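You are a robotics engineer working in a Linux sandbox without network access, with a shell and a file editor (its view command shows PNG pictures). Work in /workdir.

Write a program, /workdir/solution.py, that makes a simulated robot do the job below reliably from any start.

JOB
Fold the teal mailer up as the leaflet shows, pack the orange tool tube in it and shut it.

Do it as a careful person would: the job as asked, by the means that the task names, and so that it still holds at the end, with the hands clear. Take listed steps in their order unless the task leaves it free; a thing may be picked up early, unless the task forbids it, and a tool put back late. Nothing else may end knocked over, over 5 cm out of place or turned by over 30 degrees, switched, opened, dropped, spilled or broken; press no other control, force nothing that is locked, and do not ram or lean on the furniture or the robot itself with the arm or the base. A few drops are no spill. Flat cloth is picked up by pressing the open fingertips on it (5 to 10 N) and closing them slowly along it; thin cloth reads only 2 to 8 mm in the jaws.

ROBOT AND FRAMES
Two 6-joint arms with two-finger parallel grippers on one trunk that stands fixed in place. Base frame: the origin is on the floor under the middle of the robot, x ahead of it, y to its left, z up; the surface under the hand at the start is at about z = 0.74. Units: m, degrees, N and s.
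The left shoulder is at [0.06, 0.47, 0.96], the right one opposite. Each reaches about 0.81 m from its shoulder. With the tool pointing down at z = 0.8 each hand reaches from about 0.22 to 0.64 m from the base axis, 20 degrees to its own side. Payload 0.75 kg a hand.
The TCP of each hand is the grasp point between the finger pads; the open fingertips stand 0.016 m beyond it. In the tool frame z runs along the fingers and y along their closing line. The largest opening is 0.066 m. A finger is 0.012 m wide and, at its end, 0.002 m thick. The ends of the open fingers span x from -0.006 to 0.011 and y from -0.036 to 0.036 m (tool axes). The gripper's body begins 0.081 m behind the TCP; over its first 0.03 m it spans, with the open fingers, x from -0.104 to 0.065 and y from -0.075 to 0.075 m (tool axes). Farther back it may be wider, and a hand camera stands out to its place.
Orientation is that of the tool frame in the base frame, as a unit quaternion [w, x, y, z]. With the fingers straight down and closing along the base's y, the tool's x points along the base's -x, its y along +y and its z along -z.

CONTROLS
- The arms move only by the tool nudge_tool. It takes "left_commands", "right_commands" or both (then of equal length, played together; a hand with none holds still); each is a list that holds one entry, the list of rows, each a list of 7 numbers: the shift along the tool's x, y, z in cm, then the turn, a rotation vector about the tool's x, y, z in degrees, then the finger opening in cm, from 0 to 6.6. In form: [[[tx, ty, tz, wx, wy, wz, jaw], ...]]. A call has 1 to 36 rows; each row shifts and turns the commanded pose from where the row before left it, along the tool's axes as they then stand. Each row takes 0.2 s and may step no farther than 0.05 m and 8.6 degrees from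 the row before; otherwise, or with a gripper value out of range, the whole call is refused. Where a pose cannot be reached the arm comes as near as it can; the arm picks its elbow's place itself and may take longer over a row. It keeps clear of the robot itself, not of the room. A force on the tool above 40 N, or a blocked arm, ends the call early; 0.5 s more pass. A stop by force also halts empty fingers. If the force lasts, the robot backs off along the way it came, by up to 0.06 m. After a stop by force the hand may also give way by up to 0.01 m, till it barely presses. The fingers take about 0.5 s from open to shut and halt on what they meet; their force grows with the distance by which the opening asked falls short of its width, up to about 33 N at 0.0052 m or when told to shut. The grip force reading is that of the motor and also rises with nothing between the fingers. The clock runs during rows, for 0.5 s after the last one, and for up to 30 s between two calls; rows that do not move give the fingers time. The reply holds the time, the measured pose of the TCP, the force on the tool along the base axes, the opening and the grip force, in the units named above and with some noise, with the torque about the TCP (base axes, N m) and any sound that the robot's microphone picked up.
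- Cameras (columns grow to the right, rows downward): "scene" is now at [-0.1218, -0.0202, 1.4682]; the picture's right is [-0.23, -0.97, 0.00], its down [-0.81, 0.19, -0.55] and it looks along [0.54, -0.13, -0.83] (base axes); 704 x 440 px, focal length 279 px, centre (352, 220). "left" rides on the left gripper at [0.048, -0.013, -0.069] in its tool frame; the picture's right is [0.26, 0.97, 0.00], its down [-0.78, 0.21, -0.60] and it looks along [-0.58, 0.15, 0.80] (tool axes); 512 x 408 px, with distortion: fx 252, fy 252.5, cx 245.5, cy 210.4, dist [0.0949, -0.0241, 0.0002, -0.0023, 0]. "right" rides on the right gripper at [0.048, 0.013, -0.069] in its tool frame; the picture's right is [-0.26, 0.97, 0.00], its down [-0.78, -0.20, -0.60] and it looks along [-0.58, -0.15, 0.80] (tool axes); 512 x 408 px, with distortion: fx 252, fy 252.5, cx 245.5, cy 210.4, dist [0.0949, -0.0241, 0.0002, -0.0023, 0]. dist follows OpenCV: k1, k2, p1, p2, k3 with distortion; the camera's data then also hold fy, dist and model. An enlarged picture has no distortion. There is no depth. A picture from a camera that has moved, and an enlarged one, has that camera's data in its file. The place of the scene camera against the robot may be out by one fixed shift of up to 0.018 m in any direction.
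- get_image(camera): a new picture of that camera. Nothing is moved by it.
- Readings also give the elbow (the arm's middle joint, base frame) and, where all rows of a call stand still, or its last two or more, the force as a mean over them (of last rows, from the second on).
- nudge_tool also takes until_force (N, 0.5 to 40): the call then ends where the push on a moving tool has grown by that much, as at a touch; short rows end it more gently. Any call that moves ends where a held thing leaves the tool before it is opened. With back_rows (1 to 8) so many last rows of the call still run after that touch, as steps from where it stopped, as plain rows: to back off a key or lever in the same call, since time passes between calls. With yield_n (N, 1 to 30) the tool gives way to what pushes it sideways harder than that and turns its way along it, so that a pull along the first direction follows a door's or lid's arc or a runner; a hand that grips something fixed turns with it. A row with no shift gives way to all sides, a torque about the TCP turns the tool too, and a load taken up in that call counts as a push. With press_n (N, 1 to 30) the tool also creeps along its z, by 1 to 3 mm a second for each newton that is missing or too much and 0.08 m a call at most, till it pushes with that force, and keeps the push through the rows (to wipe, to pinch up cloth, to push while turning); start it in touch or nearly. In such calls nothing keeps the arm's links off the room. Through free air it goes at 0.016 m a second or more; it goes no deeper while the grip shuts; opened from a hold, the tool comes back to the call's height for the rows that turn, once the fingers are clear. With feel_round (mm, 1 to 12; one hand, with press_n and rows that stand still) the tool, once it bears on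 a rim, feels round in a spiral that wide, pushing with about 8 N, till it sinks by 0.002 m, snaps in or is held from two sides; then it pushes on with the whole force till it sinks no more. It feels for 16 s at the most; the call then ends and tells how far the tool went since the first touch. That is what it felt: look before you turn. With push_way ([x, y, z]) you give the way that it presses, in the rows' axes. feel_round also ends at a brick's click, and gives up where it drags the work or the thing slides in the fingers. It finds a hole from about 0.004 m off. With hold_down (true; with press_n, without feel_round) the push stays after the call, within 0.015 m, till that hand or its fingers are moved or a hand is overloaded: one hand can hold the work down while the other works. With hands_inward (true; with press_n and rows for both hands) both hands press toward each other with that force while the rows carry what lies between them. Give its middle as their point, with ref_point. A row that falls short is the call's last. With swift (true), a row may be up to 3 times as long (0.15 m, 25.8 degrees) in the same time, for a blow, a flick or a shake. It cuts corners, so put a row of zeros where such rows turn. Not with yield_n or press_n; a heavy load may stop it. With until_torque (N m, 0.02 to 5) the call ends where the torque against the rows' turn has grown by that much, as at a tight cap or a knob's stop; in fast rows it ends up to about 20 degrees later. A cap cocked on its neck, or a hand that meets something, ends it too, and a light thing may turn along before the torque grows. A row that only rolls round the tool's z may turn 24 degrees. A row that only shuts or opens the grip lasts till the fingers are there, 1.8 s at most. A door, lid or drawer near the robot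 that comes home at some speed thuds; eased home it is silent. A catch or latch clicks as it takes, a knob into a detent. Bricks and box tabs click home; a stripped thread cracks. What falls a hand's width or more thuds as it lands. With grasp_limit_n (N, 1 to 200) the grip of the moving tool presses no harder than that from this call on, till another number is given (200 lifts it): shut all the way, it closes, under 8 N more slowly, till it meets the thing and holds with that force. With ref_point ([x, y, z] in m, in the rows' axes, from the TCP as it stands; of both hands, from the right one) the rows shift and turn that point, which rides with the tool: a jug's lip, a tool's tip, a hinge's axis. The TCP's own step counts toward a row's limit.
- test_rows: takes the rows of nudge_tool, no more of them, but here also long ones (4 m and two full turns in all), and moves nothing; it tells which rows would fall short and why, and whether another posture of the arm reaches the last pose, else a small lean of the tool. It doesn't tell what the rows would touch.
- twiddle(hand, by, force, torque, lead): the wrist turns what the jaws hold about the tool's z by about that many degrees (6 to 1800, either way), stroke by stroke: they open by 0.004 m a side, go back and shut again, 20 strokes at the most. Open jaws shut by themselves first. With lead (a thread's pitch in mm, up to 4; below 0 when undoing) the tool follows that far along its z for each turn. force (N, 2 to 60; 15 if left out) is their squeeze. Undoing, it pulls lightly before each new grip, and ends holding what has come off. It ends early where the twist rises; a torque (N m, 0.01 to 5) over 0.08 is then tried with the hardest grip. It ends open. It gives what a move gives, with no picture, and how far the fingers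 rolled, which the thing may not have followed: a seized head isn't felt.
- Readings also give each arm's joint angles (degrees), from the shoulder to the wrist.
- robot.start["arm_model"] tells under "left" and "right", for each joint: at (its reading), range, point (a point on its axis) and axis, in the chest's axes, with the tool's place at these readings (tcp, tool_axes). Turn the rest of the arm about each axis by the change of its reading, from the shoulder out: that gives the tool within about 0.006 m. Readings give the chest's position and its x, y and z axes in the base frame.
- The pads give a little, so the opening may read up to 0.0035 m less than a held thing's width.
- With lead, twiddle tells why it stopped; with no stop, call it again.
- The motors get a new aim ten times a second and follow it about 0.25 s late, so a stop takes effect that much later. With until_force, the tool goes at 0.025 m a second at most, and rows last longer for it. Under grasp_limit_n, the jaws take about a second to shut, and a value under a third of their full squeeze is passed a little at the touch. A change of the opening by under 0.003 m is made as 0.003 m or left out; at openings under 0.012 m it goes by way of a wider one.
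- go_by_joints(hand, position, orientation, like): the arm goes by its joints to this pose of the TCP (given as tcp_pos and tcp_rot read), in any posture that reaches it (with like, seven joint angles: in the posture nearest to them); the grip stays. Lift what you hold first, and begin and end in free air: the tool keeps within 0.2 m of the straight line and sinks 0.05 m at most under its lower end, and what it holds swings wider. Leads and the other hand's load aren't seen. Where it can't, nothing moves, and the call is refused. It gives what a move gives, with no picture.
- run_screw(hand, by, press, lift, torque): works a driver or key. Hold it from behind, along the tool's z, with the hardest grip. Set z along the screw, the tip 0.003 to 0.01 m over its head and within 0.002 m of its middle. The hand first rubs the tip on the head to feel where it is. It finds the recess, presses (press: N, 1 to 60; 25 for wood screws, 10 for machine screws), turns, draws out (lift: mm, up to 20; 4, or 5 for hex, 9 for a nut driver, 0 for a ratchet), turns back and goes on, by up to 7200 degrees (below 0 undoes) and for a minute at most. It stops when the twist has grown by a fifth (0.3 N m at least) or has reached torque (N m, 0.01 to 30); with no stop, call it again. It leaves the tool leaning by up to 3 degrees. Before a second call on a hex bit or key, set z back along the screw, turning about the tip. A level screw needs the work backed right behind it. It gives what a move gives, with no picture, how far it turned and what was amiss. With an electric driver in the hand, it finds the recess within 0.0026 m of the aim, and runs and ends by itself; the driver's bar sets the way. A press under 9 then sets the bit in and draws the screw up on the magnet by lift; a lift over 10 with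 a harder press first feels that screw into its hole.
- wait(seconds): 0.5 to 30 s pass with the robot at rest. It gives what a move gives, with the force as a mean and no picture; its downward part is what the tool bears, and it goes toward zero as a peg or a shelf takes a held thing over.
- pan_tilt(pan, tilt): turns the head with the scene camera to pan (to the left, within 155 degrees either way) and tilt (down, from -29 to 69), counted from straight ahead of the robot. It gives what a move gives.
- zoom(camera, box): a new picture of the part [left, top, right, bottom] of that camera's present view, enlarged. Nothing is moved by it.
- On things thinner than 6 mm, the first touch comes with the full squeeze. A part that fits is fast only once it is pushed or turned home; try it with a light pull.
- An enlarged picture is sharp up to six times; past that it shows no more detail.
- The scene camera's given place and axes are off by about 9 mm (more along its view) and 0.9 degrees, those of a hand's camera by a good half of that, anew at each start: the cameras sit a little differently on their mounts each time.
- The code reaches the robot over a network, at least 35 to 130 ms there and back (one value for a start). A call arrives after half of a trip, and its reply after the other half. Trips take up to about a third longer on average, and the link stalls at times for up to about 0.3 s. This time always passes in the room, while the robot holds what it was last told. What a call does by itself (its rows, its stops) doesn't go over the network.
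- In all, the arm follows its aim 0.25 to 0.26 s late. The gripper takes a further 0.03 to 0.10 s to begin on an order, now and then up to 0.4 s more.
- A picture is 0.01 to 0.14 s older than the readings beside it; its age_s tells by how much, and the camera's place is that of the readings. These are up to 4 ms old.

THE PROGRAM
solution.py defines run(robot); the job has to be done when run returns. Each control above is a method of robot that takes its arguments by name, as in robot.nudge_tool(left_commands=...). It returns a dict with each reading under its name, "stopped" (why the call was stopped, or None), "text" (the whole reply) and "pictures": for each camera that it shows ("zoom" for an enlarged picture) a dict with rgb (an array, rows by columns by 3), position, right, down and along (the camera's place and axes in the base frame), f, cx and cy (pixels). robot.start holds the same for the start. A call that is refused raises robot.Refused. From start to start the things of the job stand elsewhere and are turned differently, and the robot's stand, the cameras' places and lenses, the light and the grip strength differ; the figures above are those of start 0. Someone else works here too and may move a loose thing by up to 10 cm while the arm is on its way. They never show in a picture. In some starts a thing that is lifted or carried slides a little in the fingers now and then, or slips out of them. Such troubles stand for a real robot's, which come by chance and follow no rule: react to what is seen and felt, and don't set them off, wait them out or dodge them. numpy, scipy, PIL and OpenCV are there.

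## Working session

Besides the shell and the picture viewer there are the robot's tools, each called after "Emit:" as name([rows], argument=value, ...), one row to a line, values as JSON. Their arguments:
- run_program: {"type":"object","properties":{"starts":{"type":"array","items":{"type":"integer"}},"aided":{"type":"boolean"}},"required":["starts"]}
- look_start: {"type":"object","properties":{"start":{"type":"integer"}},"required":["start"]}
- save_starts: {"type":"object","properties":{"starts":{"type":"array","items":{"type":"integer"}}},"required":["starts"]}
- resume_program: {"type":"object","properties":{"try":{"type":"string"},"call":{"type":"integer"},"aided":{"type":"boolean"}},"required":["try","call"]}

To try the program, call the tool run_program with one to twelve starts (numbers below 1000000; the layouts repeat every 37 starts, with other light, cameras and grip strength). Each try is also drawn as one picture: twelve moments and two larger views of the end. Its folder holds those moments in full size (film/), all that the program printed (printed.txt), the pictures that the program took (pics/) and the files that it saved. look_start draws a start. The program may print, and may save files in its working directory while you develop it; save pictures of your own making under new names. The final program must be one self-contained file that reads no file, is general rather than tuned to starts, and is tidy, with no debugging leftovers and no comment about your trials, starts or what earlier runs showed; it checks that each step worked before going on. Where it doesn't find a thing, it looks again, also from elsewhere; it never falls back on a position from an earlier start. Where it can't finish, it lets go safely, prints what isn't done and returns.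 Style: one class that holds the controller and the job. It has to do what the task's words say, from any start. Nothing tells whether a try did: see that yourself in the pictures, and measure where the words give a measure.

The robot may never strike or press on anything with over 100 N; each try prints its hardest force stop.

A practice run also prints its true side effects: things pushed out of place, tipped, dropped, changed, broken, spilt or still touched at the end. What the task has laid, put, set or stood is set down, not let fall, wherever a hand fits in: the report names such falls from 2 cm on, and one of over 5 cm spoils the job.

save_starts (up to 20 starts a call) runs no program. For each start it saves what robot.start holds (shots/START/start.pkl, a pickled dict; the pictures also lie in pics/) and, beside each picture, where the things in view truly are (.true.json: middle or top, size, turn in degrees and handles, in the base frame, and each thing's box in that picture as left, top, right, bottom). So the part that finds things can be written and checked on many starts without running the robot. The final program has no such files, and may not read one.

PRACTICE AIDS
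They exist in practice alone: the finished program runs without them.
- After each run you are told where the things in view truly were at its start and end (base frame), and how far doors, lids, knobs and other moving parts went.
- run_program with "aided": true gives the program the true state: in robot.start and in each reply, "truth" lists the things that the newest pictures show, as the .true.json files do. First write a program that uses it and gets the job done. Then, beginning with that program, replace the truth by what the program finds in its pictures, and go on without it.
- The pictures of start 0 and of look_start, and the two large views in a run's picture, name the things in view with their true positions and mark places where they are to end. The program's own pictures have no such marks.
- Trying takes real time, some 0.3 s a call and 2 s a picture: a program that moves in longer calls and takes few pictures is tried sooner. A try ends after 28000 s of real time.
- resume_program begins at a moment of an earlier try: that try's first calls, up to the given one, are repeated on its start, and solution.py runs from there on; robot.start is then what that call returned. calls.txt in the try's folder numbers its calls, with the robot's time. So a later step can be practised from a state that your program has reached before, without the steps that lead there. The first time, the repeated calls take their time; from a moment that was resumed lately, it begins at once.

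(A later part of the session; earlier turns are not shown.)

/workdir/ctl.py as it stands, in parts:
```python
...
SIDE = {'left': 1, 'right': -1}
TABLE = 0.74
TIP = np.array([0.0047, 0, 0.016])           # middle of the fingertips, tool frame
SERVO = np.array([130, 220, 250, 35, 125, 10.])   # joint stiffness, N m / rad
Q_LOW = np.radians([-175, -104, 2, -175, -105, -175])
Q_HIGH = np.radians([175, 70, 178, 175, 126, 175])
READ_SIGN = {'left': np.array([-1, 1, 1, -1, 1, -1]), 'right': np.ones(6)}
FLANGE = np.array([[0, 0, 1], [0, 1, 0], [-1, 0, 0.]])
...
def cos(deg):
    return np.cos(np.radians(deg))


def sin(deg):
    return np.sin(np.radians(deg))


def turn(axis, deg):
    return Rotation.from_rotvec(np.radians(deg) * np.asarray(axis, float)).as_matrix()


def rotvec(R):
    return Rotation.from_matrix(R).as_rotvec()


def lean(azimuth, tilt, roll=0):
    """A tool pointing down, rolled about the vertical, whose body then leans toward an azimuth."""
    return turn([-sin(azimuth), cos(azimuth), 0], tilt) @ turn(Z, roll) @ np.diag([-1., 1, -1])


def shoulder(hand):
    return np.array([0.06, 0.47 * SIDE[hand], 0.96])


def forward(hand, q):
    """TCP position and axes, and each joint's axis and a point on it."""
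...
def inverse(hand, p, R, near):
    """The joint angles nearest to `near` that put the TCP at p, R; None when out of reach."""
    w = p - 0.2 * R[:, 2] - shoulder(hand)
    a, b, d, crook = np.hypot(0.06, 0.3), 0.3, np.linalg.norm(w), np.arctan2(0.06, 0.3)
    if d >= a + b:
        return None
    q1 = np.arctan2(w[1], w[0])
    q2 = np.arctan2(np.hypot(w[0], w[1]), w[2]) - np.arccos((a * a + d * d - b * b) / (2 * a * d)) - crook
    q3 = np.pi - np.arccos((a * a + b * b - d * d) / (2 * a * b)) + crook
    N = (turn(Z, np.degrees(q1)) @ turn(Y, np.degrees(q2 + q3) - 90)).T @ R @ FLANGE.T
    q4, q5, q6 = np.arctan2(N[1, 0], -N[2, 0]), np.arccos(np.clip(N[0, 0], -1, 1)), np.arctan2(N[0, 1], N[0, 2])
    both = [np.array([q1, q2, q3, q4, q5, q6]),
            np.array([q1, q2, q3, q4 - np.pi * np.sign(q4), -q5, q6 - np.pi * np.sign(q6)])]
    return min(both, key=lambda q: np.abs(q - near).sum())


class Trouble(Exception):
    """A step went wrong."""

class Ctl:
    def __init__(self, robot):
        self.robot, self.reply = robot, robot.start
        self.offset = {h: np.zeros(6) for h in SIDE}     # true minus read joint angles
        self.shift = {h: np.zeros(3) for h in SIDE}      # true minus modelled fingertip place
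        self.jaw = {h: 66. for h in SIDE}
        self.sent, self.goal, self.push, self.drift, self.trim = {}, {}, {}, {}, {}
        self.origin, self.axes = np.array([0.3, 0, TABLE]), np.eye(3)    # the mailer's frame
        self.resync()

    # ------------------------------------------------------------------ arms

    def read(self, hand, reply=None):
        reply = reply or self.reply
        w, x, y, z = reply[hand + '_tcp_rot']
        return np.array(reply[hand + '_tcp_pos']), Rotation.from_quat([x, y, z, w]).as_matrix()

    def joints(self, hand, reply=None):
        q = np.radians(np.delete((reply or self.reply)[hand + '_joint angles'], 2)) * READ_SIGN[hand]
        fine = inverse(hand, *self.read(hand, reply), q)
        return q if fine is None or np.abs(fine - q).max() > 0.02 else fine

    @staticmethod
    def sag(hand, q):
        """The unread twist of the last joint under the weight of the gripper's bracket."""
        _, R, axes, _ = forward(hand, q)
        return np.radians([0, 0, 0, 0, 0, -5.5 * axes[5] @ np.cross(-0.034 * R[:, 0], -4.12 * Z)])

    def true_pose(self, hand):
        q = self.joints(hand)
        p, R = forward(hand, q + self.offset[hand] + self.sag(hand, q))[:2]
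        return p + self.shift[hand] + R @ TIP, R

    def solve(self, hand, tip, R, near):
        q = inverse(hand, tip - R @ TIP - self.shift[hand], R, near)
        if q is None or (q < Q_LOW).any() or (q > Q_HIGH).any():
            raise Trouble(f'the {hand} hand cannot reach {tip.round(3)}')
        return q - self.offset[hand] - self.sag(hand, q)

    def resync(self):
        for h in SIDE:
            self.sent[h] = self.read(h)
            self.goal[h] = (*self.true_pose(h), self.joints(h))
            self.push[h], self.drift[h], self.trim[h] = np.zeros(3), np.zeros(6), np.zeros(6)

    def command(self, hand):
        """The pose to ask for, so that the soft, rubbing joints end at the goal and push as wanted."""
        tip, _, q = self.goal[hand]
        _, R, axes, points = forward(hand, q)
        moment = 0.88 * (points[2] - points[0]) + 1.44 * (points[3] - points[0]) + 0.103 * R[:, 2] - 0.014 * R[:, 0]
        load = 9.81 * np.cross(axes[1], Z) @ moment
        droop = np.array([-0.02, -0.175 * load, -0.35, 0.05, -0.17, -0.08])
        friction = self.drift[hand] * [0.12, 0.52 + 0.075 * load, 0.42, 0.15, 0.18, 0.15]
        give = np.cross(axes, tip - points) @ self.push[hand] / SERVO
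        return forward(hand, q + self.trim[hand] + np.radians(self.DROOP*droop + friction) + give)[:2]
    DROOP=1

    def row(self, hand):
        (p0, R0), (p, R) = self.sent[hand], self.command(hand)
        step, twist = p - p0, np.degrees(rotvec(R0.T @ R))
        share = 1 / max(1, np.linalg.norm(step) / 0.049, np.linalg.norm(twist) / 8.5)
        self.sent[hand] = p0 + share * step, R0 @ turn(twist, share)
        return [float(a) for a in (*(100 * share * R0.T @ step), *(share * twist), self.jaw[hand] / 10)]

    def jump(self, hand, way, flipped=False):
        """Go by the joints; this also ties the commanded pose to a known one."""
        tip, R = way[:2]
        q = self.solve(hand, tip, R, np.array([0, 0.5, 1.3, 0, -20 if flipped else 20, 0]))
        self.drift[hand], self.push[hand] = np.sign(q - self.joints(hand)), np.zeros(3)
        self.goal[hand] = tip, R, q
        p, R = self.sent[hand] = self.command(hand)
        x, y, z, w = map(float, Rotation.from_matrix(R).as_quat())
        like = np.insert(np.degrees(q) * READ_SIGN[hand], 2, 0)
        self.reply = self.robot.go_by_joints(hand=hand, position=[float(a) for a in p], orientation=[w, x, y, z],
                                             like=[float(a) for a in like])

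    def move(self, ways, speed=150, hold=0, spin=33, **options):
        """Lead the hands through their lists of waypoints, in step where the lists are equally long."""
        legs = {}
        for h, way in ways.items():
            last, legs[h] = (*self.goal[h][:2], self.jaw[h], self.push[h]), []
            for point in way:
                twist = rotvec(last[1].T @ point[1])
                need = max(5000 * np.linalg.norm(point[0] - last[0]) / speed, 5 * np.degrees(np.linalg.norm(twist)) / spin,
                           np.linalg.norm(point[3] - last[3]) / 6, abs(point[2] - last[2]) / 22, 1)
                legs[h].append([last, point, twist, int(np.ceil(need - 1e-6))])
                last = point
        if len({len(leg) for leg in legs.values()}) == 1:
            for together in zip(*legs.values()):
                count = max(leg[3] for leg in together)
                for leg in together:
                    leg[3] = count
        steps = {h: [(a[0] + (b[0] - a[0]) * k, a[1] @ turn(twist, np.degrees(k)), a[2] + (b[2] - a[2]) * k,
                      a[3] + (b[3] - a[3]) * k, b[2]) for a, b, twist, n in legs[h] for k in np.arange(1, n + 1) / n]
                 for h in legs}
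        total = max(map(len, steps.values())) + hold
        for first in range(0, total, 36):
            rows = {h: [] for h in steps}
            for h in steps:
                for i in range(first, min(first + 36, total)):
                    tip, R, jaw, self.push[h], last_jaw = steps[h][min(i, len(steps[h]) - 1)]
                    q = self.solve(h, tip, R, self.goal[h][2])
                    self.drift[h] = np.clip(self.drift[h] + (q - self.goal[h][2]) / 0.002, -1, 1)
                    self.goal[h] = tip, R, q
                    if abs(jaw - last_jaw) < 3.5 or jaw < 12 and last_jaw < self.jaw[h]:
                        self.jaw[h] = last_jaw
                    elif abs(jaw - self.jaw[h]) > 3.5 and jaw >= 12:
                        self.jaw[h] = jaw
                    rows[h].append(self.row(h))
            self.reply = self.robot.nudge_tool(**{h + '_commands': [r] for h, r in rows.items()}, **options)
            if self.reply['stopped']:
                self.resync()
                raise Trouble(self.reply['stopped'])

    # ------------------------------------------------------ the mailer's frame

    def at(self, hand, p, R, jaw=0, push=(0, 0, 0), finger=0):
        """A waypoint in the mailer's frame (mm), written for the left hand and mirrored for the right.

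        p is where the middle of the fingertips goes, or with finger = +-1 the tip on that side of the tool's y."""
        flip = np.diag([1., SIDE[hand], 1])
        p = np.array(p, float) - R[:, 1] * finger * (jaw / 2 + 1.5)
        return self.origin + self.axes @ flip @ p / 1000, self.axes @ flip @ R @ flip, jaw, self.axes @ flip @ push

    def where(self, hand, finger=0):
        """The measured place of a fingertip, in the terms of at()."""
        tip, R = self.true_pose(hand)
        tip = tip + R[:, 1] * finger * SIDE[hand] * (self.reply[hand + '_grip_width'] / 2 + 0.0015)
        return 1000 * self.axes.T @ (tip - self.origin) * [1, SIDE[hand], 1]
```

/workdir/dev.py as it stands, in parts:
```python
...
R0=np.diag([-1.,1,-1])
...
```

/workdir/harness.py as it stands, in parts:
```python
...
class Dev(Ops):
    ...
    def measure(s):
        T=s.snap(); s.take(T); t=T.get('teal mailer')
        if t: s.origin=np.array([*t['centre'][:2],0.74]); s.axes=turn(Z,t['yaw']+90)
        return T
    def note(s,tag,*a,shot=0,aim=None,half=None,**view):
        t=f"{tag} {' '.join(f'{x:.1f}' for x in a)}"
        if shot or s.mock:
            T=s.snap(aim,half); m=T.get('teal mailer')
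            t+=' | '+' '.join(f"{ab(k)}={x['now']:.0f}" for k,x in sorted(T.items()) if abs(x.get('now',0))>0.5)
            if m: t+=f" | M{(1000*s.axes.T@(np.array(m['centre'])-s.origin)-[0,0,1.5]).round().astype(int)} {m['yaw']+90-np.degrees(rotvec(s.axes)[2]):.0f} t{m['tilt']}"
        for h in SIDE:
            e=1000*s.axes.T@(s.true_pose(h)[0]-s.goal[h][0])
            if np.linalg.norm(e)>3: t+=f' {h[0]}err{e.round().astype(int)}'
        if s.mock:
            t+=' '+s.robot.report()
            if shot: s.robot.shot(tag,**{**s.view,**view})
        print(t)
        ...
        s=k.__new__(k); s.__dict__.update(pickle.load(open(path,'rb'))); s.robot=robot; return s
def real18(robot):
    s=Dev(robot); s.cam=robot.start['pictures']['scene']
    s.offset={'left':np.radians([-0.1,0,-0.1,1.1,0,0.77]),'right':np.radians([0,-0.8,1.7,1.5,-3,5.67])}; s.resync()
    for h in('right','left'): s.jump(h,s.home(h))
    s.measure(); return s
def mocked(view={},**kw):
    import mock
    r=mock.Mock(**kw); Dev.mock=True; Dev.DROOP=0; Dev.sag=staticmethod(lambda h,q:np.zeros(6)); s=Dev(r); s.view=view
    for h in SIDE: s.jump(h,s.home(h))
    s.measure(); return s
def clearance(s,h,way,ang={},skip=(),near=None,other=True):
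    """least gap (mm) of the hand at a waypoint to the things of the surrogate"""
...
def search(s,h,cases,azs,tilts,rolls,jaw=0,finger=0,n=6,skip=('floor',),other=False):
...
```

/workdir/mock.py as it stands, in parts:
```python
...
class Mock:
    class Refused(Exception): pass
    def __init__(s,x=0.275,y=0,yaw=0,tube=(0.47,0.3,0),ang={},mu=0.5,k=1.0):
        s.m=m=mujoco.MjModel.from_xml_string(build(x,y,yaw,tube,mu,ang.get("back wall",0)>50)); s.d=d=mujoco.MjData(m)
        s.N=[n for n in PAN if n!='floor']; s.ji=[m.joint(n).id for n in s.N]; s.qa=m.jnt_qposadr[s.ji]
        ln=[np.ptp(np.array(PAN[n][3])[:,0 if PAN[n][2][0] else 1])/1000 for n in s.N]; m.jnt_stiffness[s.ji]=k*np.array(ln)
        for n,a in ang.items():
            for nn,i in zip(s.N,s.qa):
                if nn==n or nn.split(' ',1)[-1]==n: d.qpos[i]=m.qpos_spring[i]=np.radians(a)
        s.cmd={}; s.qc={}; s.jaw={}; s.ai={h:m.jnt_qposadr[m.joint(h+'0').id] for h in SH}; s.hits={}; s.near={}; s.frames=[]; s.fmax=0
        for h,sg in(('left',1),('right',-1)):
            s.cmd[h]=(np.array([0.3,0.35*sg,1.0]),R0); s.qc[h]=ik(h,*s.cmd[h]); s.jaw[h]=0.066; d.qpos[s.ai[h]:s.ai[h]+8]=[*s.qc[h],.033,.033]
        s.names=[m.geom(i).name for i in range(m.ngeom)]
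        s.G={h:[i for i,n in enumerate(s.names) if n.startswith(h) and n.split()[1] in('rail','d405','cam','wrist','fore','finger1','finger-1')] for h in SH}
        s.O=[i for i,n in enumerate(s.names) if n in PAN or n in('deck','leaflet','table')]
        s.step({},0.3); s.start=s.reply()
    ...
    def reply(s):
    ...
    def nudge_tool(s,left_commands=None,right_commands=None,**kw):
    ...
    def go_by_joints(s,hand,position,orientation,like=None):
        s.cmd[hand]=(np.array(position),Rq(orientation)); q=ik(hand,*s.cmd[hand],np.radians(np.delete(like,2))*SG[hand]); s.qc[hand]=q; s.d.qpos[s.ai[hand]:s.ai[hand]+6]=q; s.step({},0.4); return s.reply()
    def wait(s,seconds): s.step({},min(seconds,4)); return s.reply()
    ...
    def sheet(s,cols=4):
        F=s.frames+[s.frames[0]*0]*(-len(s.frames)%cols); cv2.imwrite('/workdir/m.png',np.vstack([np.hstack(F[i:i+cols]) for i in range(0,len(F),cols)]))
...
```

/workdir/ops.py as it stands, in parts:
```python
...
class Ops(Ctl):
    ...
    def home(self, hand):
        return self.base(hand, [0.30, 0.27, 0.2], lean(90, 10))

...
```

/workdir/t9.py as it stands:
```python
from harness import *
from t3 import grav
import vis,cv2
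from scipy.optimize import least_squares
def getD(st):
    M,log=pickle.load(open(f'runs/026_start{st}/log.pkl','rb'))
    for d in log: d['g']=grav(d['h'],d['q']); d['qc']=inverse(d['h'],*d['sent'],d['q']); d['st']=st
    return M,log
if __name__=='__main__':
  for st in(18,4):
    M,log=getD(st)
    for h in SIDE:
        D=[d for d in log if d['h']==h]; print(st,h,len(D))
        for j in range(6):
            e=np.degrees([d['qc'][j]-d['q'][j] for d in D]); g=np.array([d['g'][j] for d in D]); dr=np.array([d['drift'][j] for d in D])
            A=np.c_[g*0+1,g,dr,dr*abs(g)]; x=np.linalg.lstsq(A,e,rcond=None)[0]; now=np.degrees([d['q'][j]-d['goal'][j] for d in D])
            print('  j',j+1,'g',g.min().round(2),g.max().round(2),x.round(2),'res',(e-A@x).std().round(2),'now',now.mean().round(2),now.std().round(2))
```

```bash
cd /workdir
cat > t12.py <<'E'
from t11 import *
out=pickle.load(open('cal2.pkl','rb')); C={}
def mod(z,d):
    p,R=forward(d['h'],d['q']+z[:6])[:2]; B=Ro.from_rotvec(z[15:18]).as_matrix(); p=B@(p-shoulder(d['h']))+shoulder(d['h'])+z[12:15]; R=B@R
    return p+R@(d['mp']+z[6:9]),R@Ro.from_rotvec(z[9:12]).as_matrix()@d['mR']
def rr(z,G): return np.array([np.r_[1000*(p-d['pw']),np.degrees(rotvec(R@d['Rw'].T))*6] for d in G for p,R in[mod(z,d)]])
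S=np.r_[np.radians([.5,1,1,2,2,3]),[.005]*3,np.radians([.5]*3),[.005]*3,np.radians([.5]*3)]
for k,(G,x) in out.items():
    z=least_squares(lambda z:np.r_[rr(z,G).ravel(),z/S],np.zeros(18),x_scale=S).x
    print(k,rr(z,G).std(0).round(2),np.degrees(z[:6]).round(1),(1000*z[6:9]).round(1),np.degrees(z[9:12]).round(1),(1000*z[12:15]).round(1),np.degrees(z[15:]).round(2)); C[k]=z
pickle.dump(C,open('cal3.pkl','wb'))
E
python3 t12.py
python3 - <<'E'
s=open('/workdir/ctl.py').read()
i=s.index('class Ctl:'); j=s.index('    # ------------------------------------------------------ the mailer')
s=s[:i]+'''class Ctl:
    DROOP = 1

    def __init__(self, robot):
        self.robot, self.reply = robot, robot.start
        self.fault = {h: np.zeros(12) for h in SIDE}     # joint offsets, then shift and turn of the arm's foot
        self.jaw = {h: 66. for h in SIDE}
        self.sent, self.goal, self.push, self.drift, self.trim = {}, {}, {}, {}, {}
        self.origin, self.axes = np.array([0.3, 0, TABLE]), np.eye(3)    # the mailer's frame
        self.resync()

    # ------------------------------------------------------------------ arms

    def read(self, hand):
        w, x, y, z = self.reply[hand + '_tcp_rot']
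        return np.array(self.reply[hand + '_tcp_pos']), Rotation.from_quat([x, y, z, w]).as_matrix()

    def joints(self, hand):
        q = np.radians(np.delete(self.reply[hand + '_joint angles'], 2)) * READ_SIGN[hand]
        fine = inverse(hand, *self.read(hand), q)
        return q if fine is None or np.abs(fine - q).max() > 0.02 else fine

    @staticmethod
    def true_tcp(hand, q, fault):
        p, R = forward(hand, q + fault[:6])[:2]
        foot = Rotation.from_rotvec(fault[9:12]).as_matrix()
        return shoulder(hand) + fault[6:9] + foot @ (p - shoulder(hand)), foot @ R

    def true_tip(self, hand):
        p, R = self.true_tcp(hand, self.joints(hand), self.fault[hand])
        return p + R @ TIP, R

    def solve(self, hand, tip, R, near):
        """The joint readings at which the fingertips truly are at this pose."""
        fault = self.fault[hand]
        foot = Rotation.from_rotvec(fault[9:12]).as_matrix()
        q = inverse(hand, shoulder(hand) + foot.T @ (tip - R @ TIP - fault[6:9] - shoulder(hand)), foot.T @ R, near)
        if q is None or (q - fault[:6] < Q_LOW).any() or (q - fault[:6] > Q_HIGH).any():
            raise Trouble(f'the {hand} hand cannot reach {tip.round(3)}')
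        return q - fault[:6]

    def resync(self):
        """Take the measured poses as the commanded ones, as the robot does after a stop."""
        for h in SIDE:
            self.sent[h] = self.read(h)
            self.goal[h] = (*self.true_tip(h), self.joints(h))
            self.push[h], self.drift[h], self.trim[h] = np.zeros(3), np.zeros(6), np.zeros(6)

    def command(self, hand):
        """The pose to ask for, so that the soft, rubbing joints end at the goal and push as wanted."""
        tip, _, q = self.goal[hand]
        _, R, axes, points = forward(hand, q)
        moment = 0.88 * (points[2] - points[0]) + 1.44 * (points[3] - points[0]) + 0.103 * R[:, 2] - 0.014 * R[:, 0]
        load = 9.81 * np.cross(axes[1], Z) @ moment
        droop = np.array([-0.02, -0.175 * load, -0.35, 0.05, -0.17, -0.08])
        friction = self.drift[hand] * [0.14, 0.52 + 0.075 * load, 0.42, 0.17, 0.18, 0.15]
        give = np.cross(axes, tip - points) @ self.push[hand] / SERVO
        return forward(hand, q + self.trim[hand] + np.radians(self.DROOP * droop + friction) + give)[:2]

    def row(self, hand):
        (p0, R0), (p, R) = self.sent[hand], self.command(hand)
        step, twist = p - p0, np.degrees(rotvec(R0.T @ R))
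        share = 1 / max(1, np.linalg.norm(step) / 0.049, np.linalg.norm(twist) / 8.5)
        self.sent[hand] = p0 + share * step, R0 @ turn(twist, share)
        return [float(a) for a in (*(100 * share * R0.T @ step), *(share * twist), self.jaw[hand] / 10)]

    def jump(self, hand, way, flipped=False):
        """Go by the joints; this also ties the commanded pose to a known one."""
        tip, R = way[:2]
        q = self.solve(hand, tip, R, np.array([0, 0.5, 1.3, 0, -20 if flipped else 20, 0]))
        self.drift[hand], self.push[hand], self.trim[hand] = np.sign(q - self.joints(hand)), np.zeros(3), np.zeros(6)
        self.goal[hand] = tip, R, q
        p, R = self.sent[hand] = self.command(hand)
        x, y, z, w = map(float, Rotation.from_matrix(R).as_quat())
        like = np.insert(np.degrees(q) * READ_SIGN[hand], 2, 0)
        self.reply = self.robot.go_by_joints(hand=hand, position=[float(a) for a in p], orientation=[w, x, y, z],
                                             like=[float(a) for a in like])

    def plan(self, ways, speed, spin):
        """Cut each hand's way into steps of one row: (tip, R, joints, jaw, the leg's last jaw, push)."""
        legs = {}
        for h, way in ways.items():
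            last, legs[h] = (*self.goal[h][:2], self.jaw[h], self.push[h]), []
            for point in way:
                twist = np.degrees(rotvec(last[1].T @ point[1]))
                need = max(5000 * np.linalg.norm(point[0] - last[0]) / speed, 5 * np.linalg.norm(twist) / spin,
                           np.linalg.norm(point[3] - last[3]) / 6, abs(point[2] - last[2]) / 22, 1)
                legs[h].append([last, point, twist, int(np.ceil(need - 1e-6))])
                last = point
        if len({len(leg) for leg in legs.values()}) == 1:
            for together in zip(*legs.values()):
                count = max(leg[3] for leg in together)
                for leg in together:
                    leg[3] = count
        steps = {h: [] for h in legs}
        for h in legs:
            q = self.goal[h][2]
            for a, b, twist, count in legs[h]:
                for k in np.arange(1, count + 1) / count:
                    tip, R = a[0] + (b[0] - a[0]) * k, a[1] @ turn(twist, k)
                    q = self.solve(h, tip, R, q)
                    steps[h].append((tip, R, q, a[2] + (b[2] - a[2]) * k, b[2], a[3] + (b[3] - a[3]) * k))
        return steps

    def move(self, ways, speed=150, hold=0, spin=33, trim=None, **options):
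        """Lead the hands through their lists of waypoints, in step where the lists are equally long.

        With trim, that share of the present error is added to what the hands lean against a load; else that fades."""
        steps = self.plan(ways, speed, spin)
        total = max(map(len, steps.values())) + hold
        trims = {h: (self.trim[h], np.zeros(6) if trim is None else
                     np.clip(self.trim[h] + trim * (self.goal[h][2] - self.joints(h)), -MOST_TRIM, MOST_TRIM)) for h in steps}
        for first in range(0, total, 36):
            rows = {h: [] for h in steps}
            for h in steps:
                for i in range(first, min(first + 36, total)):
                    tip, R, q, jaw, last_jaw, self.push[h] = steps[h][min(i, len(steps[h]) - 1)]
                    self.drift[h] = np.clip(self.drift[h] + (q - self.goal[h][2]) / 0.002, -1, 1)
                    self.trim[h] = trims[h][0] + (trims[h][1] - trims[h][0]) * min(1, (i + 1) / min(len(steps[h]), 4))
                    self.goal[h] = tip, R, q
                    if abs(jaw - last_jaw) < 3.5 or jaw < 12 and last_jaw < self.jaw[h]:
                        self.jaw[h] = last_jaw
                    elif abs(jaw - self.jaw[h]) > 3.5 and jaw >= 12:
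                        self.jaw[h] = jaw
                    rows[h].append(self.row(h))
            self.reply = self.robot.nudge_tool(**{h + '_commands': [r] for h, r in rows.items()}, **options)
            if self.reply['stopped']:
                self.resync()
                raise Trouble(self.reply['stopped'])

    def stay(self, hand):
        return *self.goal[hand][:2], self.jaw[hand], self.push[hand]

    def miss(self, hand):
        return 1000 * np.linalg.norm(self.true_tip(hand)[0] - self.goal[hand][0])

    def follow(self, hand, way, speed=40, rounds=3):
        """Follow waypoints one call at a time, making up for what the load bends the arm."""
        for point in way:
            self.move({hand: [point]}, speed, 1, 25, trim=0.8)
        for _ in range(rounds):
            if self.miss(hand) > 1.5:
                self.move({hand: [self.stay(hand)]}, hold=1, trim=0.8)

'''+s[j:].replace('true_pose','true_tip')
s=s.replace("Q_LOW =","MOST_TRIM = np.radians([4, 2.5, 2, 7, 2.5, 5])\nQ_LOW =",1)
open('/workdir/ctl.py','w').write(s)
s=open('/workdir/harness.py').read().replace('true_pose','true_tip').replace(" Dev.sag=staticmethod(lambda h,q:np.zeros(6));","")
i=s.index("def real18"); j=s.index("def mocked")
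s=s[:i]+'''def setcal(s,st):
    C=pickle.load(open('/workdir/cal3.pkl','rb')); s.fault={h:np.r_[C[st,h][:6],C[st,h][12:]] for h in SIDE}
def real(robot,st=18):
    s=Dev(robot); s.cam=robot.start['pictures']['scene']; setcal(s,st); s.resync()
    for h in('right','left'): s.jump(h,s.home(h))
    s.measure(); return s
'''+s[j:]
s=s.replace("t+=f' {h[0]}err{e.round().astype(int)}'","t+=f' {h[0]}err{e.round().astype(int)}'\n            if abs(s.trim[h]).max()>0.005: t+=f\" {h[0]}F{(s.axes.T@s.reply[h+'_contact_force']).round().astype(int)}\"").replace("if np.linalg.norm(e)>3","if np.linalg.norm(e)>2.5")
open('/workdir/harness.py','w').write(s)
E
sed -i 's/mu=0.5,k=1.0/mu=0.5,k=2.2/' mock.py
cat > m1.py <<'E'
from harness import *
s=mocked(x=0.28)
for p in((-10,0,5),(0,20,5),(-25,0,5)):
    print(p); search(s,'right',[(p,{'back wall':a}) for a in(45,60,72)],range(60,171,10),range(20,56,5),range(-100,100,15),skip=('floor','table'),n=3)
s=mocked(x=0.375,ang={'back wall':55})
print('holder B')
for p in((-30,0,5),(-35,30,5),(-45,0,5)):
    print(p);search(s,'right',[(p,{'back wall':a}) for a in(90,100,110,120)],range(100,200,10),range(20,56,5),range(-180,180,15),skip=('floor','table','front wall'),n=3)
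E
python3 m1.py
```

```text
(18, 'left') [0.87 0.84 0.85 0.95 0.88 0.55] [-0.2 -0.3  0.2  1.5  0.1  0.3] [ 1.7 -5.6 -6.9] [-0.1  0.7  0. ] [ 1.7 -0.3 -2. ] [-0.16  0.28 -0.21]
(18, 'right') [0.82 0.92 0.65 0.72 0.69 0.54] [-0.3  0.5 -0.2  1.1 -2.1  5.3] [ 4.2  0.2 -4.6] [ 0.3 -0.2  0.1] [-9.  -2.3 -0.6] [ 0.44 -0.18 -0.25]
(4, 'left') [1.21 0.72 0.71 0.7  1.22 0.56] [-0.1  0.4  0.3  1.8  0.3  6.1] [-1.6  0.3  1.4] [ 0.  -0.3  0.2] [-1.9 -4.3 -1.6] [-0.14 -0.26 -0.07]
(4, 'right') [0.88 0.99 0.79 1.   0.81 0.71] [ 0.2  0.2 -0.3 -0.5  1.6 -3.9] [ 1.2 -0.1  1. ] [-0.5 -0.5 -0.1] [ 5.8 -2.1 -0.6] [0.46 0.28 0.16]
(-10, 0, 5)
   6 80 20 65 rail|lid [ 60  39  95  24  33 107]
   6 80 25 -85 rail|lid [ 60  39  96  34  30 -53]
   6 100 20 -40 cam|deck [63 38 96 12 27 13]
(0, 20, 5)
   16 140 20 20 d405|lid [ 67  37 100 -20  27 104]
   13 90 20 -55 rail|deck [ 60  37  98  21  29 -12]
   13 90 25 -55 rail|deck [ 58  36 102  34  24 -25]
(-25, 0, 5)
   12 70 20 -55 rail|deck [ 61  40  92  25  37 -13]
   11 70 20 -40 d405|tuck flap [61 40 92 25 37  2]
   10 70 25 -55 rail|lid [ 59  40  95  36  34 -24]
holder B
(-30, 0, 5)
   16 150 45 -75 rail|deck [ 69  42 101 -92  26  77]
   13 160 45 -75 rail|lid [ 71  45  96 -79  34  63]
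   13 160 45 -60 rail|deck [ 71  45  96 -79  34  78]
(-35, 30, 5)
   16 170 40 45 d405|right lid wing [ 71  42  98 114 -38 -11]
   14 150 45 30 rail|table [ 67  39 110  75 -26  15]
   13 150 45 60 rail|table [ 67  39 110  74 -26  46]
(-45, 0, 5)
   19 150 40 90 rail|tuck flap [ 69  41 102 100 -24  52]
   17 180 35 -90 rail|lid [ 73  49  81 -46  49  14]
   16 170 35 -105 rail|tuck flap [ 72  46  87 -51  41   5]
```

```bash
cd /workdir && cat >> harness.py <<'E'
def best(s,h,cases,x0,jaw=0,finger=0,skip=('floor','table'),flip=False,n=250,sig=(12,4,15),other=False,q5=18):
    """local random search of (az,tilt,roll)"""
    rng=np.random.default_rng(0); near=np.array([0,.5,1.3,0,-20 if flip else 20,0])
    def f(x):
        c=min((clearance(s,h,s.at(h,p,lean(*x),jaw,finger=finger),ang,skip,near,other) for p,ang in cases),key=lambda c:c[0])
        if c[2] is None: return (-99,'',None)
        return (c[0]-max(0,abs(c[2][[3,5]]).max()-155)-2*max(0,q5-abs(c[2][4])),*c[1:])
    x=np.array(x0,float); b=f(x)
    for i in range(n):
        y=(x+rng.normal(size=3)*sig*rng.choice([.3,1,2])).round(); c=f(y)
        if c[0]>=b[0]: x,b=y,c
    print('  ',b[0],x.astype(int),*b[1:]); return x
E
cat > m1.py <<'E'
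from harness import *
s=mocked(x=0.28)
for p in((-10,10,5),(0,20,5),(-15,25,5),(10,20,5)):
    print(p)
    for x0 in((140,20,20),(90,25,-55),(90,40,35),(80,20,65)): best(s,'right',[(p,{'back wall':a}) for a in(55,68,81)],x0)
s=mocked(x=0.365,ang={'back wall':55})
print('holder B')
for p in((-30,0,5),(-40,15,5)):
    print(p)
    for x0 in((150,45,-75),(150,45,60),(170,40,45),(120,45,-60)): best(s,'right',[(p,{'back wall':a}) for a in(100,112,125)],x0,skip=('floor','table','front wall'))
E
time python3 m1.py
```

```text
(-10, 10, 5)
   1 [164  12  31] rail|deck [ 69  41  88 -14  45 109]
   6 [103  14 -53] rail|lid [64 39 93  5 35  7]
   6 [92 37 43] d405|right back ear [ 57  36 111  90  18  16]
   32 [ 11   4 198] rail|deck [  64   46   77    5   58 -100]
(0, 20, 5)
   25 [ 47   3 191] d405|deck [  63   44   82    3   54 -108]
   3 [120  16 -49] rail|deck [64 37 97 -2 30 17]
   11 [105  43  42] rail|right outer wall [ 59  35 118 143  19 -40]
   31 [119   0 118] wrist|tuck flap [ 64  44  81   0 -55   2]
(-15, 25, 5)
   21 [112   0  66] d405|right lid wing [ 65  42  84   0  53 131]
   7 [100  19 -53] cam|deck [ 63  35 102  13  25  -1]
   15 [95 39 40] d405|right back ear [ 57  34 117 111  18  -9]
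   34 [107   0 103] cam|tuck flap [ 65  42  85   0 -53 -12]
(10, 20, 5)
   4 [159  23  29] rail|deck [ 70  38  97 -32  33 124]
   7 [134  20 -49] rail|lid [ 66  37  98 -15  26  29]
   10 [111  45  39] rail|table [ 60  36 119 -20 -20 120]
   2 [-39 -15  55] rail|deck [ 65  38  95 -12  34 129]
holder B
(-30, 0, 5)
   9 [189  46 -87] rail|table [ 76  55  74 -55  61  22]
   9 [178  46  88] wrist|deck [  75   49   87  -64   50 -150]
   9 [179  46  89] wrist|deck [  75   50   86  -63   51 -151]
   9 [175  46 -91] wrist|deck [ 75  49  86 -65  48  32]
(-40, 15, 5)
   6 [ 145   48 -102] rail|table [  70   40  110 -114   28   75]
   8 [148  46  51] wrist|deck [ 70  40 109  74 -27  39]
   10 [167  41  47] wrist|deck [ 73  43  98 112 -38  -5]
   6 [141  49 -99] rail|table [ 69  40 112  55 -27 -91]
real	0m11.424s
user	0m11.470s
sys	0m0.076s
```

```bash
cd /workdir && python3 - <<'E'
s=open('ctl.py').read()
s=s.replace("q4 - np.pi * np.sign(q4), -q5, q6 - np.pi * np.sign(q6)","q4 - np.copysign(np.pi, q4), -q5, q6 - np.copysign(np.pi, q6)")
s=s.replace('''    def jump(self, hand, way, flipped=False):
        """Go by the joints; this also ties the commanded pose to a known one."""
        tip, R = way[:2]
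        q = self.solve(hand, tip, R, np.array([0, 0.5, 1.3, 0, -20 if flipped else 20, 0]))
''','''    def jump(self, hand, way, near=UPRIGHT):
        """Go by the joints; this also ties the commanded pose to a known one."""
        tip, R = way[:2]
        q = self.solve(hand, tip, R, near)
''')
s=s.replace("READ_SIGN =","UPRIGHT = np.array([0, 0.5, 1.3, 0, 20, 0])       # picks the posture with the wrist bent downward\nREAD_SIGN =",1)
open('ctl.py','w').write(s)
E
cat > ops.py <<'E'
from ctl import *
OTHER = {'left': 'right', 'right': 'left'}
DOWN = lean(0, 0)
class Ops(Ctl):
    def base(self, hand, p, R, jaw=0):
        flip = np.diag([1., SIDE[hand], 1])
        return flip @ p + TABLE * Z, flip @ R @ flip, jaw, np.zeros(3)

    def home(self, hand, R=None, jaw=0):
        tip, down, _, push = self.base(hand, [0.32, 0.26, 0.24], lean(90, 10))
        return tip, down if R is None else R, jaw, push

    def rise(self, hand, mm, jaw=None):
        tip, R, _ = self.goal[hand]
        return tip + Z * mm / 1000, R, self.jaw[hand] if jaw is None else jaw, np.zeros(3)

    def reach(self, ways, speed=150):
        """Take up each hand's posture out at its own side, then bring it in along its way."""
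        for h, way in ways.items():
            first, q = way[0], self.solve(h, *way[-1][:2], UPRIGHT)
            for point in way[::-1]:
                q = self.solve(h, *point[:2], q)
            self.jump(h, self.home(h, first[1]), q)
        self.move(ways, speed, 1)

    def leave(self, *hands, up=70):
        ways = {h: [self.rise(h, up), self.home(h, self.goal[h][1], self.jaw[h])] for h in hands}
        self.move(ways)

    def hold_down(self, spots, force=16, over=90):
        """Set closed fingertips on the card and press it to the table."""
        self.reach({h: [self.at(h, (*p, over), R), self.at(h, (*p, 14), R)] for h, (p, R) in spots.items()})
        self.move({h: [self.at(h, (*p, 3), R), self.at(h, (*p, 3), R, 0, -force * Z)] for h, (p, R) in spots.items()}, 30, 2)

    def let_go(self, *hands):
        self.move({h: [self.rise(h, 1), self.rise(h, 10)] for h in hands}, 40)
        self.leave(*hands)

    def slide(self, x, y, spot, R):
        self.hold_down({h: (spot, R) for h in SIDE}, 10)
        start, yaw = self.origin, np.degrees(rotvec(self.axes)[2])
        ways = {h: [] for h in SIDE}
        for k in np.linspace(0, 1, 7)[1:]:
            self.origin, self.axes = start + k * (np.array([x, y, TABLE]) - start), turn(Z, yaw * (1 - k))
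            for h in SIDE:
                ways[h].append(self.at(h, (*spot, 3), R, 0, -10 * Z))
        self.move(ways, 50, 2)
        self.let_go(*SIDE)

    def pry(self, hand, hinge, out, length, top, tilt=15, roll=None):
        """Push the lower finger against a flat panel's cut edge and carry that edge up by friction."""
        o, hinge = np.array([cos(out), sin(out), 0]), np.array([*hinge, 0.])
        R = lean(out, tilt, out - 90 if roll is None else roll)
        finger = np.sign(R[:, 1] @ o)

        def spot(r, z, inward=0, down=0):
            return self.at(hand, hinge + o * r + Z * z, R, 66, -o * inward - Z * down, finger)

        def felt():
            p = self.where(hand, finger)
            return (p - hinge) @ o, p[2]

        self.reach({hand: [spot(length + 10, 80), spot(length + 9, 10)]})
        self.move({hand: [spot(length + 7, 2), spot(length + 6, -2, 0, 3)]}, 30, 2)
        _, z = felt()
        self.move({hand: [spot(length - 1.5, z - 0.8, 4, 1), spot(length - 1.5, z - 0.8, 9)]}, 20, 2)
        r = felt()[0] - 1.5
        self.note('pry', z, r + 1.5 - length)
        arc = [(a, np.interp(a, [20, 50], [9, 3])) for a in (4, 9, 14, 20, *np.linspace(28, top, 4))]
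        self.move({hand: [spot(r * cos(a) + 1.5 * sin(a), z + 1.5 + r * sin(a) - 1.5 * cos(a), f * cos(a), f * sin(a))
                          for a, f in arc]}, 30, 5)
        self.move({hand: [spot((r + 12) * cos(top), (r + 12) * sin(top)), spot(length + 15, 25)]}, 80)

    def fork(self, hand, wall, r, v, behind, table):
        """The outer fingertip behind the back wall at that angle, the open hand reaching in from the side."""
        rise, swing, lag, jaw = (np.interp(wall, table[0], row) for row in table[1:])
        p = np.array([56.5, 0, 1.5]) + turn(-Y, wall) @ [r, v, -behind]
        return self.at(hand, p, turn(-Y, wall - lag) @ turn(X, rise) @ turn(Z, -swing) @ lean(90, 90), jaw, finger=1)

    def lift_back_wall(self, hand):
        holder = OTHER[hand]
        self.hold_down({holder: ((-10, 10), lean(0, 0, -165))})
        self.pry(hand, (78, 90.5), 90, 53.5, 48)
        self.note('ear', shot=1)
        table = (0, 20, 45, 85), (34, 28, 10, -6), (0, 3, 20, 26), (0, 5, 5, 15), (66,) * 4
        way = lambda a, v, behind=2, r=42: self.fork(hand, a, r, v, behind, table)
        self.move({hand: [way(0, 165, -14, 38), way(0, 145, -5, 38), way(0, 120, -2, 38), way(0, 89, -1, 38)]}, 50, 1)
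        self.note('under', *self.where(hand, 1), shot=1)
        self.move({hand: [way(a, 88, r=38) for a in (10, 20, 30, 42)]}, 25, 3)
        self.note('up', *self.where(hand, 1), shot=1)
        self.move({hand: [way(20, 92), way(9, 96), way(9, 76)]}, 30, 1)
        self.note('in', *self.where(hand, 1), shot=1)
        self.follow(hand, [way(a, 77) for a in (25, 40, 55, 70, 82)])
        self.note('arc', *self.where(hand, 1), shot=1)
        self.reply = self.robot.wait(seconds=5)
        self.move({hand: [way(a, 77) for a in (70, 55, 45)] + [way(45, 77, 10), way(45, 165, 0, 70)]}, 60)
        self.leave(hand)
        self.let_go(holder)
        self.note('end', shot=1)

    def overfold_back_wall(self, hand, rest, top):
        holder = OTHER[hand]
        self.hold_down({holder: ((-40, 0), lean(180, 38, 90))})
        table = (45, 70, 90, 110, 130, 150), (0, -12, -18, -22, -30, -35), (26, 28, 28, 30, 36, 38), (0, 5, 18, 28, 32, 40), (66,) * 6
        way = lambda a, v=77, behind=2, r=43: self.fork(hand, a, r, v, behind, table)
        start = way(rest, 175, 0, 85)
        self.reach({hand: [(start[0] + 0.08 * Z, *start[1:]), start, way(rest, 150, 3, 70), way(rest, 77, 9)]}, 100)
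        self.note('behind', shot=1)
        self.follow(hand, [way(a) for a in np.linspace(rest, 90, 5)[1:]], rounds=0)
        self.note('90', shot=1)
        self.follow(hand, [way(a) for a in (100, 110, 120)], rounds=0)
        self.note('120', shot=1)
        self.move({holder: [self.rise(holder, 1), self.rise(holder, 10)]}, 40)
        tip, R, _ = self.goal[holder]
        self.move({holder: [(tip - 0.05 * R[:, 2], R, 0, 0 * Z), self.at(holder, (-70, 180, 70), lean(180, 38, 90)), self.home(holder, R)]})
        self.note('free', shot=1)
        self.follow(hand, [way(a) for a in np.linspace(120, top, 4)[1:]])
        self.note('top', shot=1)
        self.reply = self.robot.wait(seconds=8)
        self.move({hand: [way(a) for a in np.linspace(top, 78, 7)[1:]]}, 60)
        self.move({hand: [way(78, 165, 2, 75)]})
        self.leave(hand)
        self.note('end', shot=1)
E
cat > m1.py <<'E'
from harness import *
s=mocked(dict(az=150,el=25,half=0.25),x=0.28)
s.save=lambda n:None
s.lift_back_wall('left'); s.robot.frames=[]
s=mocked(dict(az=150,el=25,half=0.25),x=0.37,ang={'back wall':44,'left back ear':24}); s.robot.m.geom('leaflet').pos[0]=0.595
s.overfold_back_wall('left',44,147)
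s.robot.sheet(3)
E
time python3 m1.py
```

```text
pry 0.1 1.5 |  | M[0 0 0] 0 t0 lerr[-1  2  1] [floor|R f1 13.2N] [floor|R f-1 12.9N] [L f1|table 19.8N] [L back ear|L f1 8.4N]
ear  | lbe=21 | M[0 0 0] -0 t0 [floor|R f1 13.6N] [floor|R f-1 13.2N] [L back ear|L f1 4.8N] NEAR [L f-1|R rail 29]
under 94.2 93.1 0.2 | bw=1 lbe=31 l=-1 | M[0 0 0] -0 t0 lerr[ 0  4 -3] [floor|R f1 6.8N] [floor|R f-1 6.7N] [L back ear|L f1 2.3N] [L f1|table 12.8N]
up 90.5 93.1 19.6 | bw=32 lbe=21 l=-1 | M[0 0 0] -0 t0 lerr[ 5  5 -6] [floor|R f1 6.7N] [floor|R f-1 6.7N] [L back ear|L f1 4.3N] [back|L f1 2.5N] NEAR [L rail|table 7]
in 98.7 78.4 1.7 | bw=16 lbe=29 l=-2 | M[0 0 0] -0 t0 lerr[ 1  2 -5] [floor|R f1 6.7N] [floor|R f-1 6.7N] [back|L f1 2.9N] [L back ear|L f1 3.2N]
arc 66.1 77.1 46.3 | bw=81 lbe=21 | M[-1  1  0] 0 t0 lerr[1 0 3] lF[ 4  5 -3] [floor|R f1 6.6N] [floor|R f-1 6.7N] [back|L f1 6.0N] [L back ear|L f1 0.5N] NEAR [L f-1|R rail 14]
end  | bw=47 lbe=21 l=-1 | M[-1  0  0] 0 t0 lerr[-3  1  2] [floor|R f1 6.9N] [floor|R f-1 7.0N] [back|L f1 5.3N] NEAR [L f-1|R rail 13]Traceback (most recent call last):
  File "/workdir/m1.py", line 6, in <module>
    s.overfold_back_wall('left',44,147)
    ~~~~~~~~~~~~~~~~~~~~^^^^^^^^^^^^^^^
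  File "/workdir/ops.py", line 103, in overfold_back_wall
    self.hold_down({holder: ((-40, 0), lean(180, 38, 90))})
    ~~~~~~~~~~~~~~^^^^^^^^^^^^^^^^^^^^^^^^^^^^^^^^^^^^^^^^^
  File "/workdir/ops.py", line 32, in hold_down
    self.reach({h: [self.at(h, (*p, over), R), self.at(h, (*p, 14), R)] for h, (p, R) in spots.items()})
    ~~~~~~~~~~^^^^^^^^^^^^^^^^^^^^^^^^^^^^^^^^^^^^^^^^^^^^^^^^^^^^^^^^^^^^^^^^^^^^^^^^^^^^^^^^^^^^^^^^^^
  File "/workdir/ops.py", line 24, in reach
    self.move(ways, speed, 1)
    ~~~~~~~~~^^^^^^^^^^^^^^^^
  File "/workdir/ctl.py", line 185, in move
    steps = self.plan(ways, speed, spin)
  File "/workdir/ctl.py", line 177, in plan
    q = self.solve(h, tip, R, q)
  File "/workdir/ctl.py", line 115, in solve
    raise Trouble(f'the {hand} hand cannot reach {tip.round(3)}')
ctl.Trouble: the right hand cannot reach [ 0.322 -0.213  0.953]

real	0m5.859s
user	0m5.788s
sys	0m0.129s
```

View /workdir/m.png

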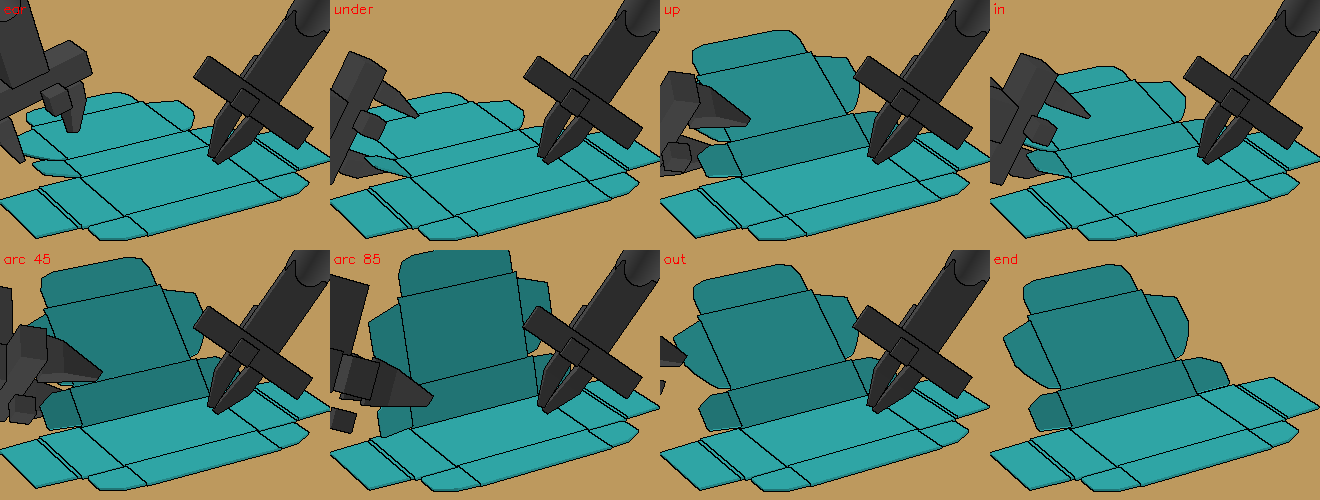

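```bash
cd /workdir && python3 - <<'E'
s=open('ops.py').read()
i=s.index("    def home("); j=s.index("    def rise(")
s=s[:i]+'''    def home(self, hand, like=None):
        """The hand's resting place at its own side; with a waypoint, turned so that the wrist stays as it is there."""
        tip, R, jaw, push = self.base(hand, [0.32, 0.26, 0.24], lean(90, 10))
        if like is not None:
            a, b = like[0] - shoulder(hand), tip - shoulder(hand)
            R, jaw = turn(Z, np.degrees(np.arctan2(b[1], b[0]) - np.arctan2(a[1], a[0]))) @ like[1], like[2]
        return tip, R, jaw, push

'''+s[j:]
s=s.replace('''            first, q = way[0], self.solve(h, *way[-1][:2], UPRIGHT)''','''            q = self.solve(h, *way[-1][:2], UPRIGHT)''').replace("self.jump(h, self.home(h, first[1]), q)","self.jump(h, self.home(h, way[0]), q)")
s=s.replace("self.home(h, self.goal[h][1], self.jaw[h])]","self.home(h, self.stay(h))]").replace("self.home(holder, R)]","self.home(holder, self.stay(holder))]")
s=s.replace("self.at(holder, (-70, 180, 70), lean(180, 38, 90))","self.at(holder, (-70, 150, 80), lean(160, 38, 70))")
open('ops.py','w').write(s)
E
time python3 m1.py | tail -n +7
```

```text
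end  | bw=47 lbe=21 l=-1 | M[-1  0  0] 0 t0 lerr[-3  1  2] [floor|R f1 6.7N] [floor|R f-1 6.8N] [back|L f1 5.3N] NEAR [L f-1|R rail 13]
behind  | bw=42 lbe=24 l=-1 | M[1 1 0] 0 t0 lerr[-1  0 -3] rerr[1 2 1] [floor|R f1 20.8N] NEAR [R rail|deck 0] [L rail|table 7]
90  | bw=81 fw=1 lbe=24 row=1 | M[0 2 1] 1 t1 lerr[6 2 3] lF[ 19  -7 -10] rerr[1 4 1] [floor|R f1 12.3N] [back|L f1 6.2N] NEAR [R rail|deck 1]
120  | bw=99 lbe=23 low=-1 lwt=1 | M[-2  3  0] 2 t0 lerr[11  1  7] lF[25 -3 -5] rerr[0 4 1] [floor|R f1 17.2N] [back|L f1 13.0N] [L back ear|L outer 16.6N] [deck|R rail 7.0N] NEAR [R rail|deck -0]
free  | bw=60 lbe=24 | M[-36 -32   0] 20 t0 lerr[-18  -5   0] lF[0 0 1] [deck|R rail 104.2N] [floor|R f1 22.2N] [back|L f1 12.0N] [L back ear|L outer 14.3N] [L wing|L rail 0.3N] [L back ear|L f-1 0.2N] NEAR [R rail|deck -0] [L rail|L wing -0] [R d405|deck 0]
top  | bw=62 lbe=24 llw=1 l=1 | M[-38 -41   0] 20 t0 lF[12 -7 -8] rerr[1 0 5] [L back ear|L f-1 0.8N] [L f1|L wing 0.2N] NEAR [L rail|L wing 0]
end  | bw=59 lbe=24 l=-1 | M[-39 -41   0] 20 t0 rerr[1 0 6] [L f1|L wing 0.1N] [L f-1|L wing 0.1N] NEAR [L rail|L wing 3]
real	0m8.781s
user	0m8.887s
sys	0m0.069s
```

View /workdir/m.png

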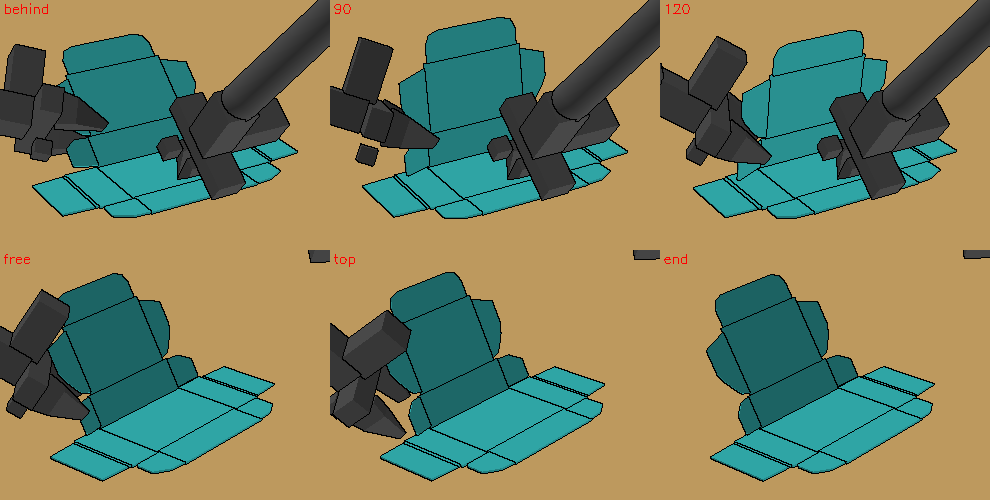

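```bash
cd /workdir && cat > m1.py <<'E'
from harness import *
s=mocked(x=0.39,ang={'back wall':55})
for p in((-45,72,5),(-45,55,5),(-30,80,5),(-20,105,5),(-45,105,5)):
    print(p)
    for x0 in((135,50,-15),(120,45,30),(150,45,60),(100,45,-100),(100,40,100)): best(s,'right',[(p,{'back wall':a}) for a in(100,112,125,137,148)],x0,skip=('floor','table','front wall','right outer wall'),n=200)
E
time python3 m1.py
```

```text
(-45, 72, 5)
   9 [144  52 -22] d405|tuck flap [ 63  37 122  39 -35  -2]
   1 [146  48  74] rail|right lid wing [ 63  36 121  46 -30  86]
   1 [161  49  88] rail|table [  69   39  115 -105   37 -107]
   2 [ 150   50 -100] rail|table [  66   38  119 -125   33   85]
   1 [161  49  87] rail|table [  69   39  115 -105   37 -108]
(-45, 55, 5)
   8 [140  54 -22] cam|table [ 63  39 121  33 -36   4]
   -4 [155  46 133] d405|deck [  68   39  113 -106   31  -61]
   -4 [146  51  78] rail|lid [ 65  39 119  47 -33  91]
   -4 [ 142   52 -101] rail|lid [ 65  39 119  40 -33 -81]
   -5 [152  47 140] d405|deck [  67   38  115 -114   30  -46]
(-30, 80, 5)
   6 [155  54 -14] cam|table [ 65  39 119  56 -39 -11]
   5 [146  55 -21] cam|table [ 62  39 123  37 -39  -1]
   -1 [151  50  68] rail|right lid wing [ 63  38 120  51 -33  75]
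   6 [155  53 -16] d405|tuck flap [ 65  39 119  57 -38 -15]
   -1 [152  50  70] rail|right lid wing [ 63  38 120  53 -34  75]
(-20, 105, 5)
   12 [  86   48 -102] d405|right lid wing [ 33  39 112 -91 -41  33]
   8 [125  51 -64] cam|table [ 47  35 127 -11 -33  -5]
   1 [158  51  68] rail|table [ 62  37 122  57 -37  68]
   13 [  87   48 -103] cam|right inner wall [ 33  39 112 -89 -40  30]
   1 [149  51  59] rail|table [ 58  37 125  38 -35  75]
(-45, 105, 5)
   19 [125  48 -35] cam|table [ 50  33 129  -7 -30  23]
   12 [150  45  62] rail|table [ 61  33 125  50 -29  69]
   12 [152  44  65] rail|right lid wing [ 62  33 124  56 -28  66]
   19 [102  47 -69] cam|table [ 40  34 124 -58 -32  35]
   12 [138  45  39] rail|table [ 56  33 128  23 -26  70]
real	0m13.587s
user	0m13.584s
sys	0m0.088s
```

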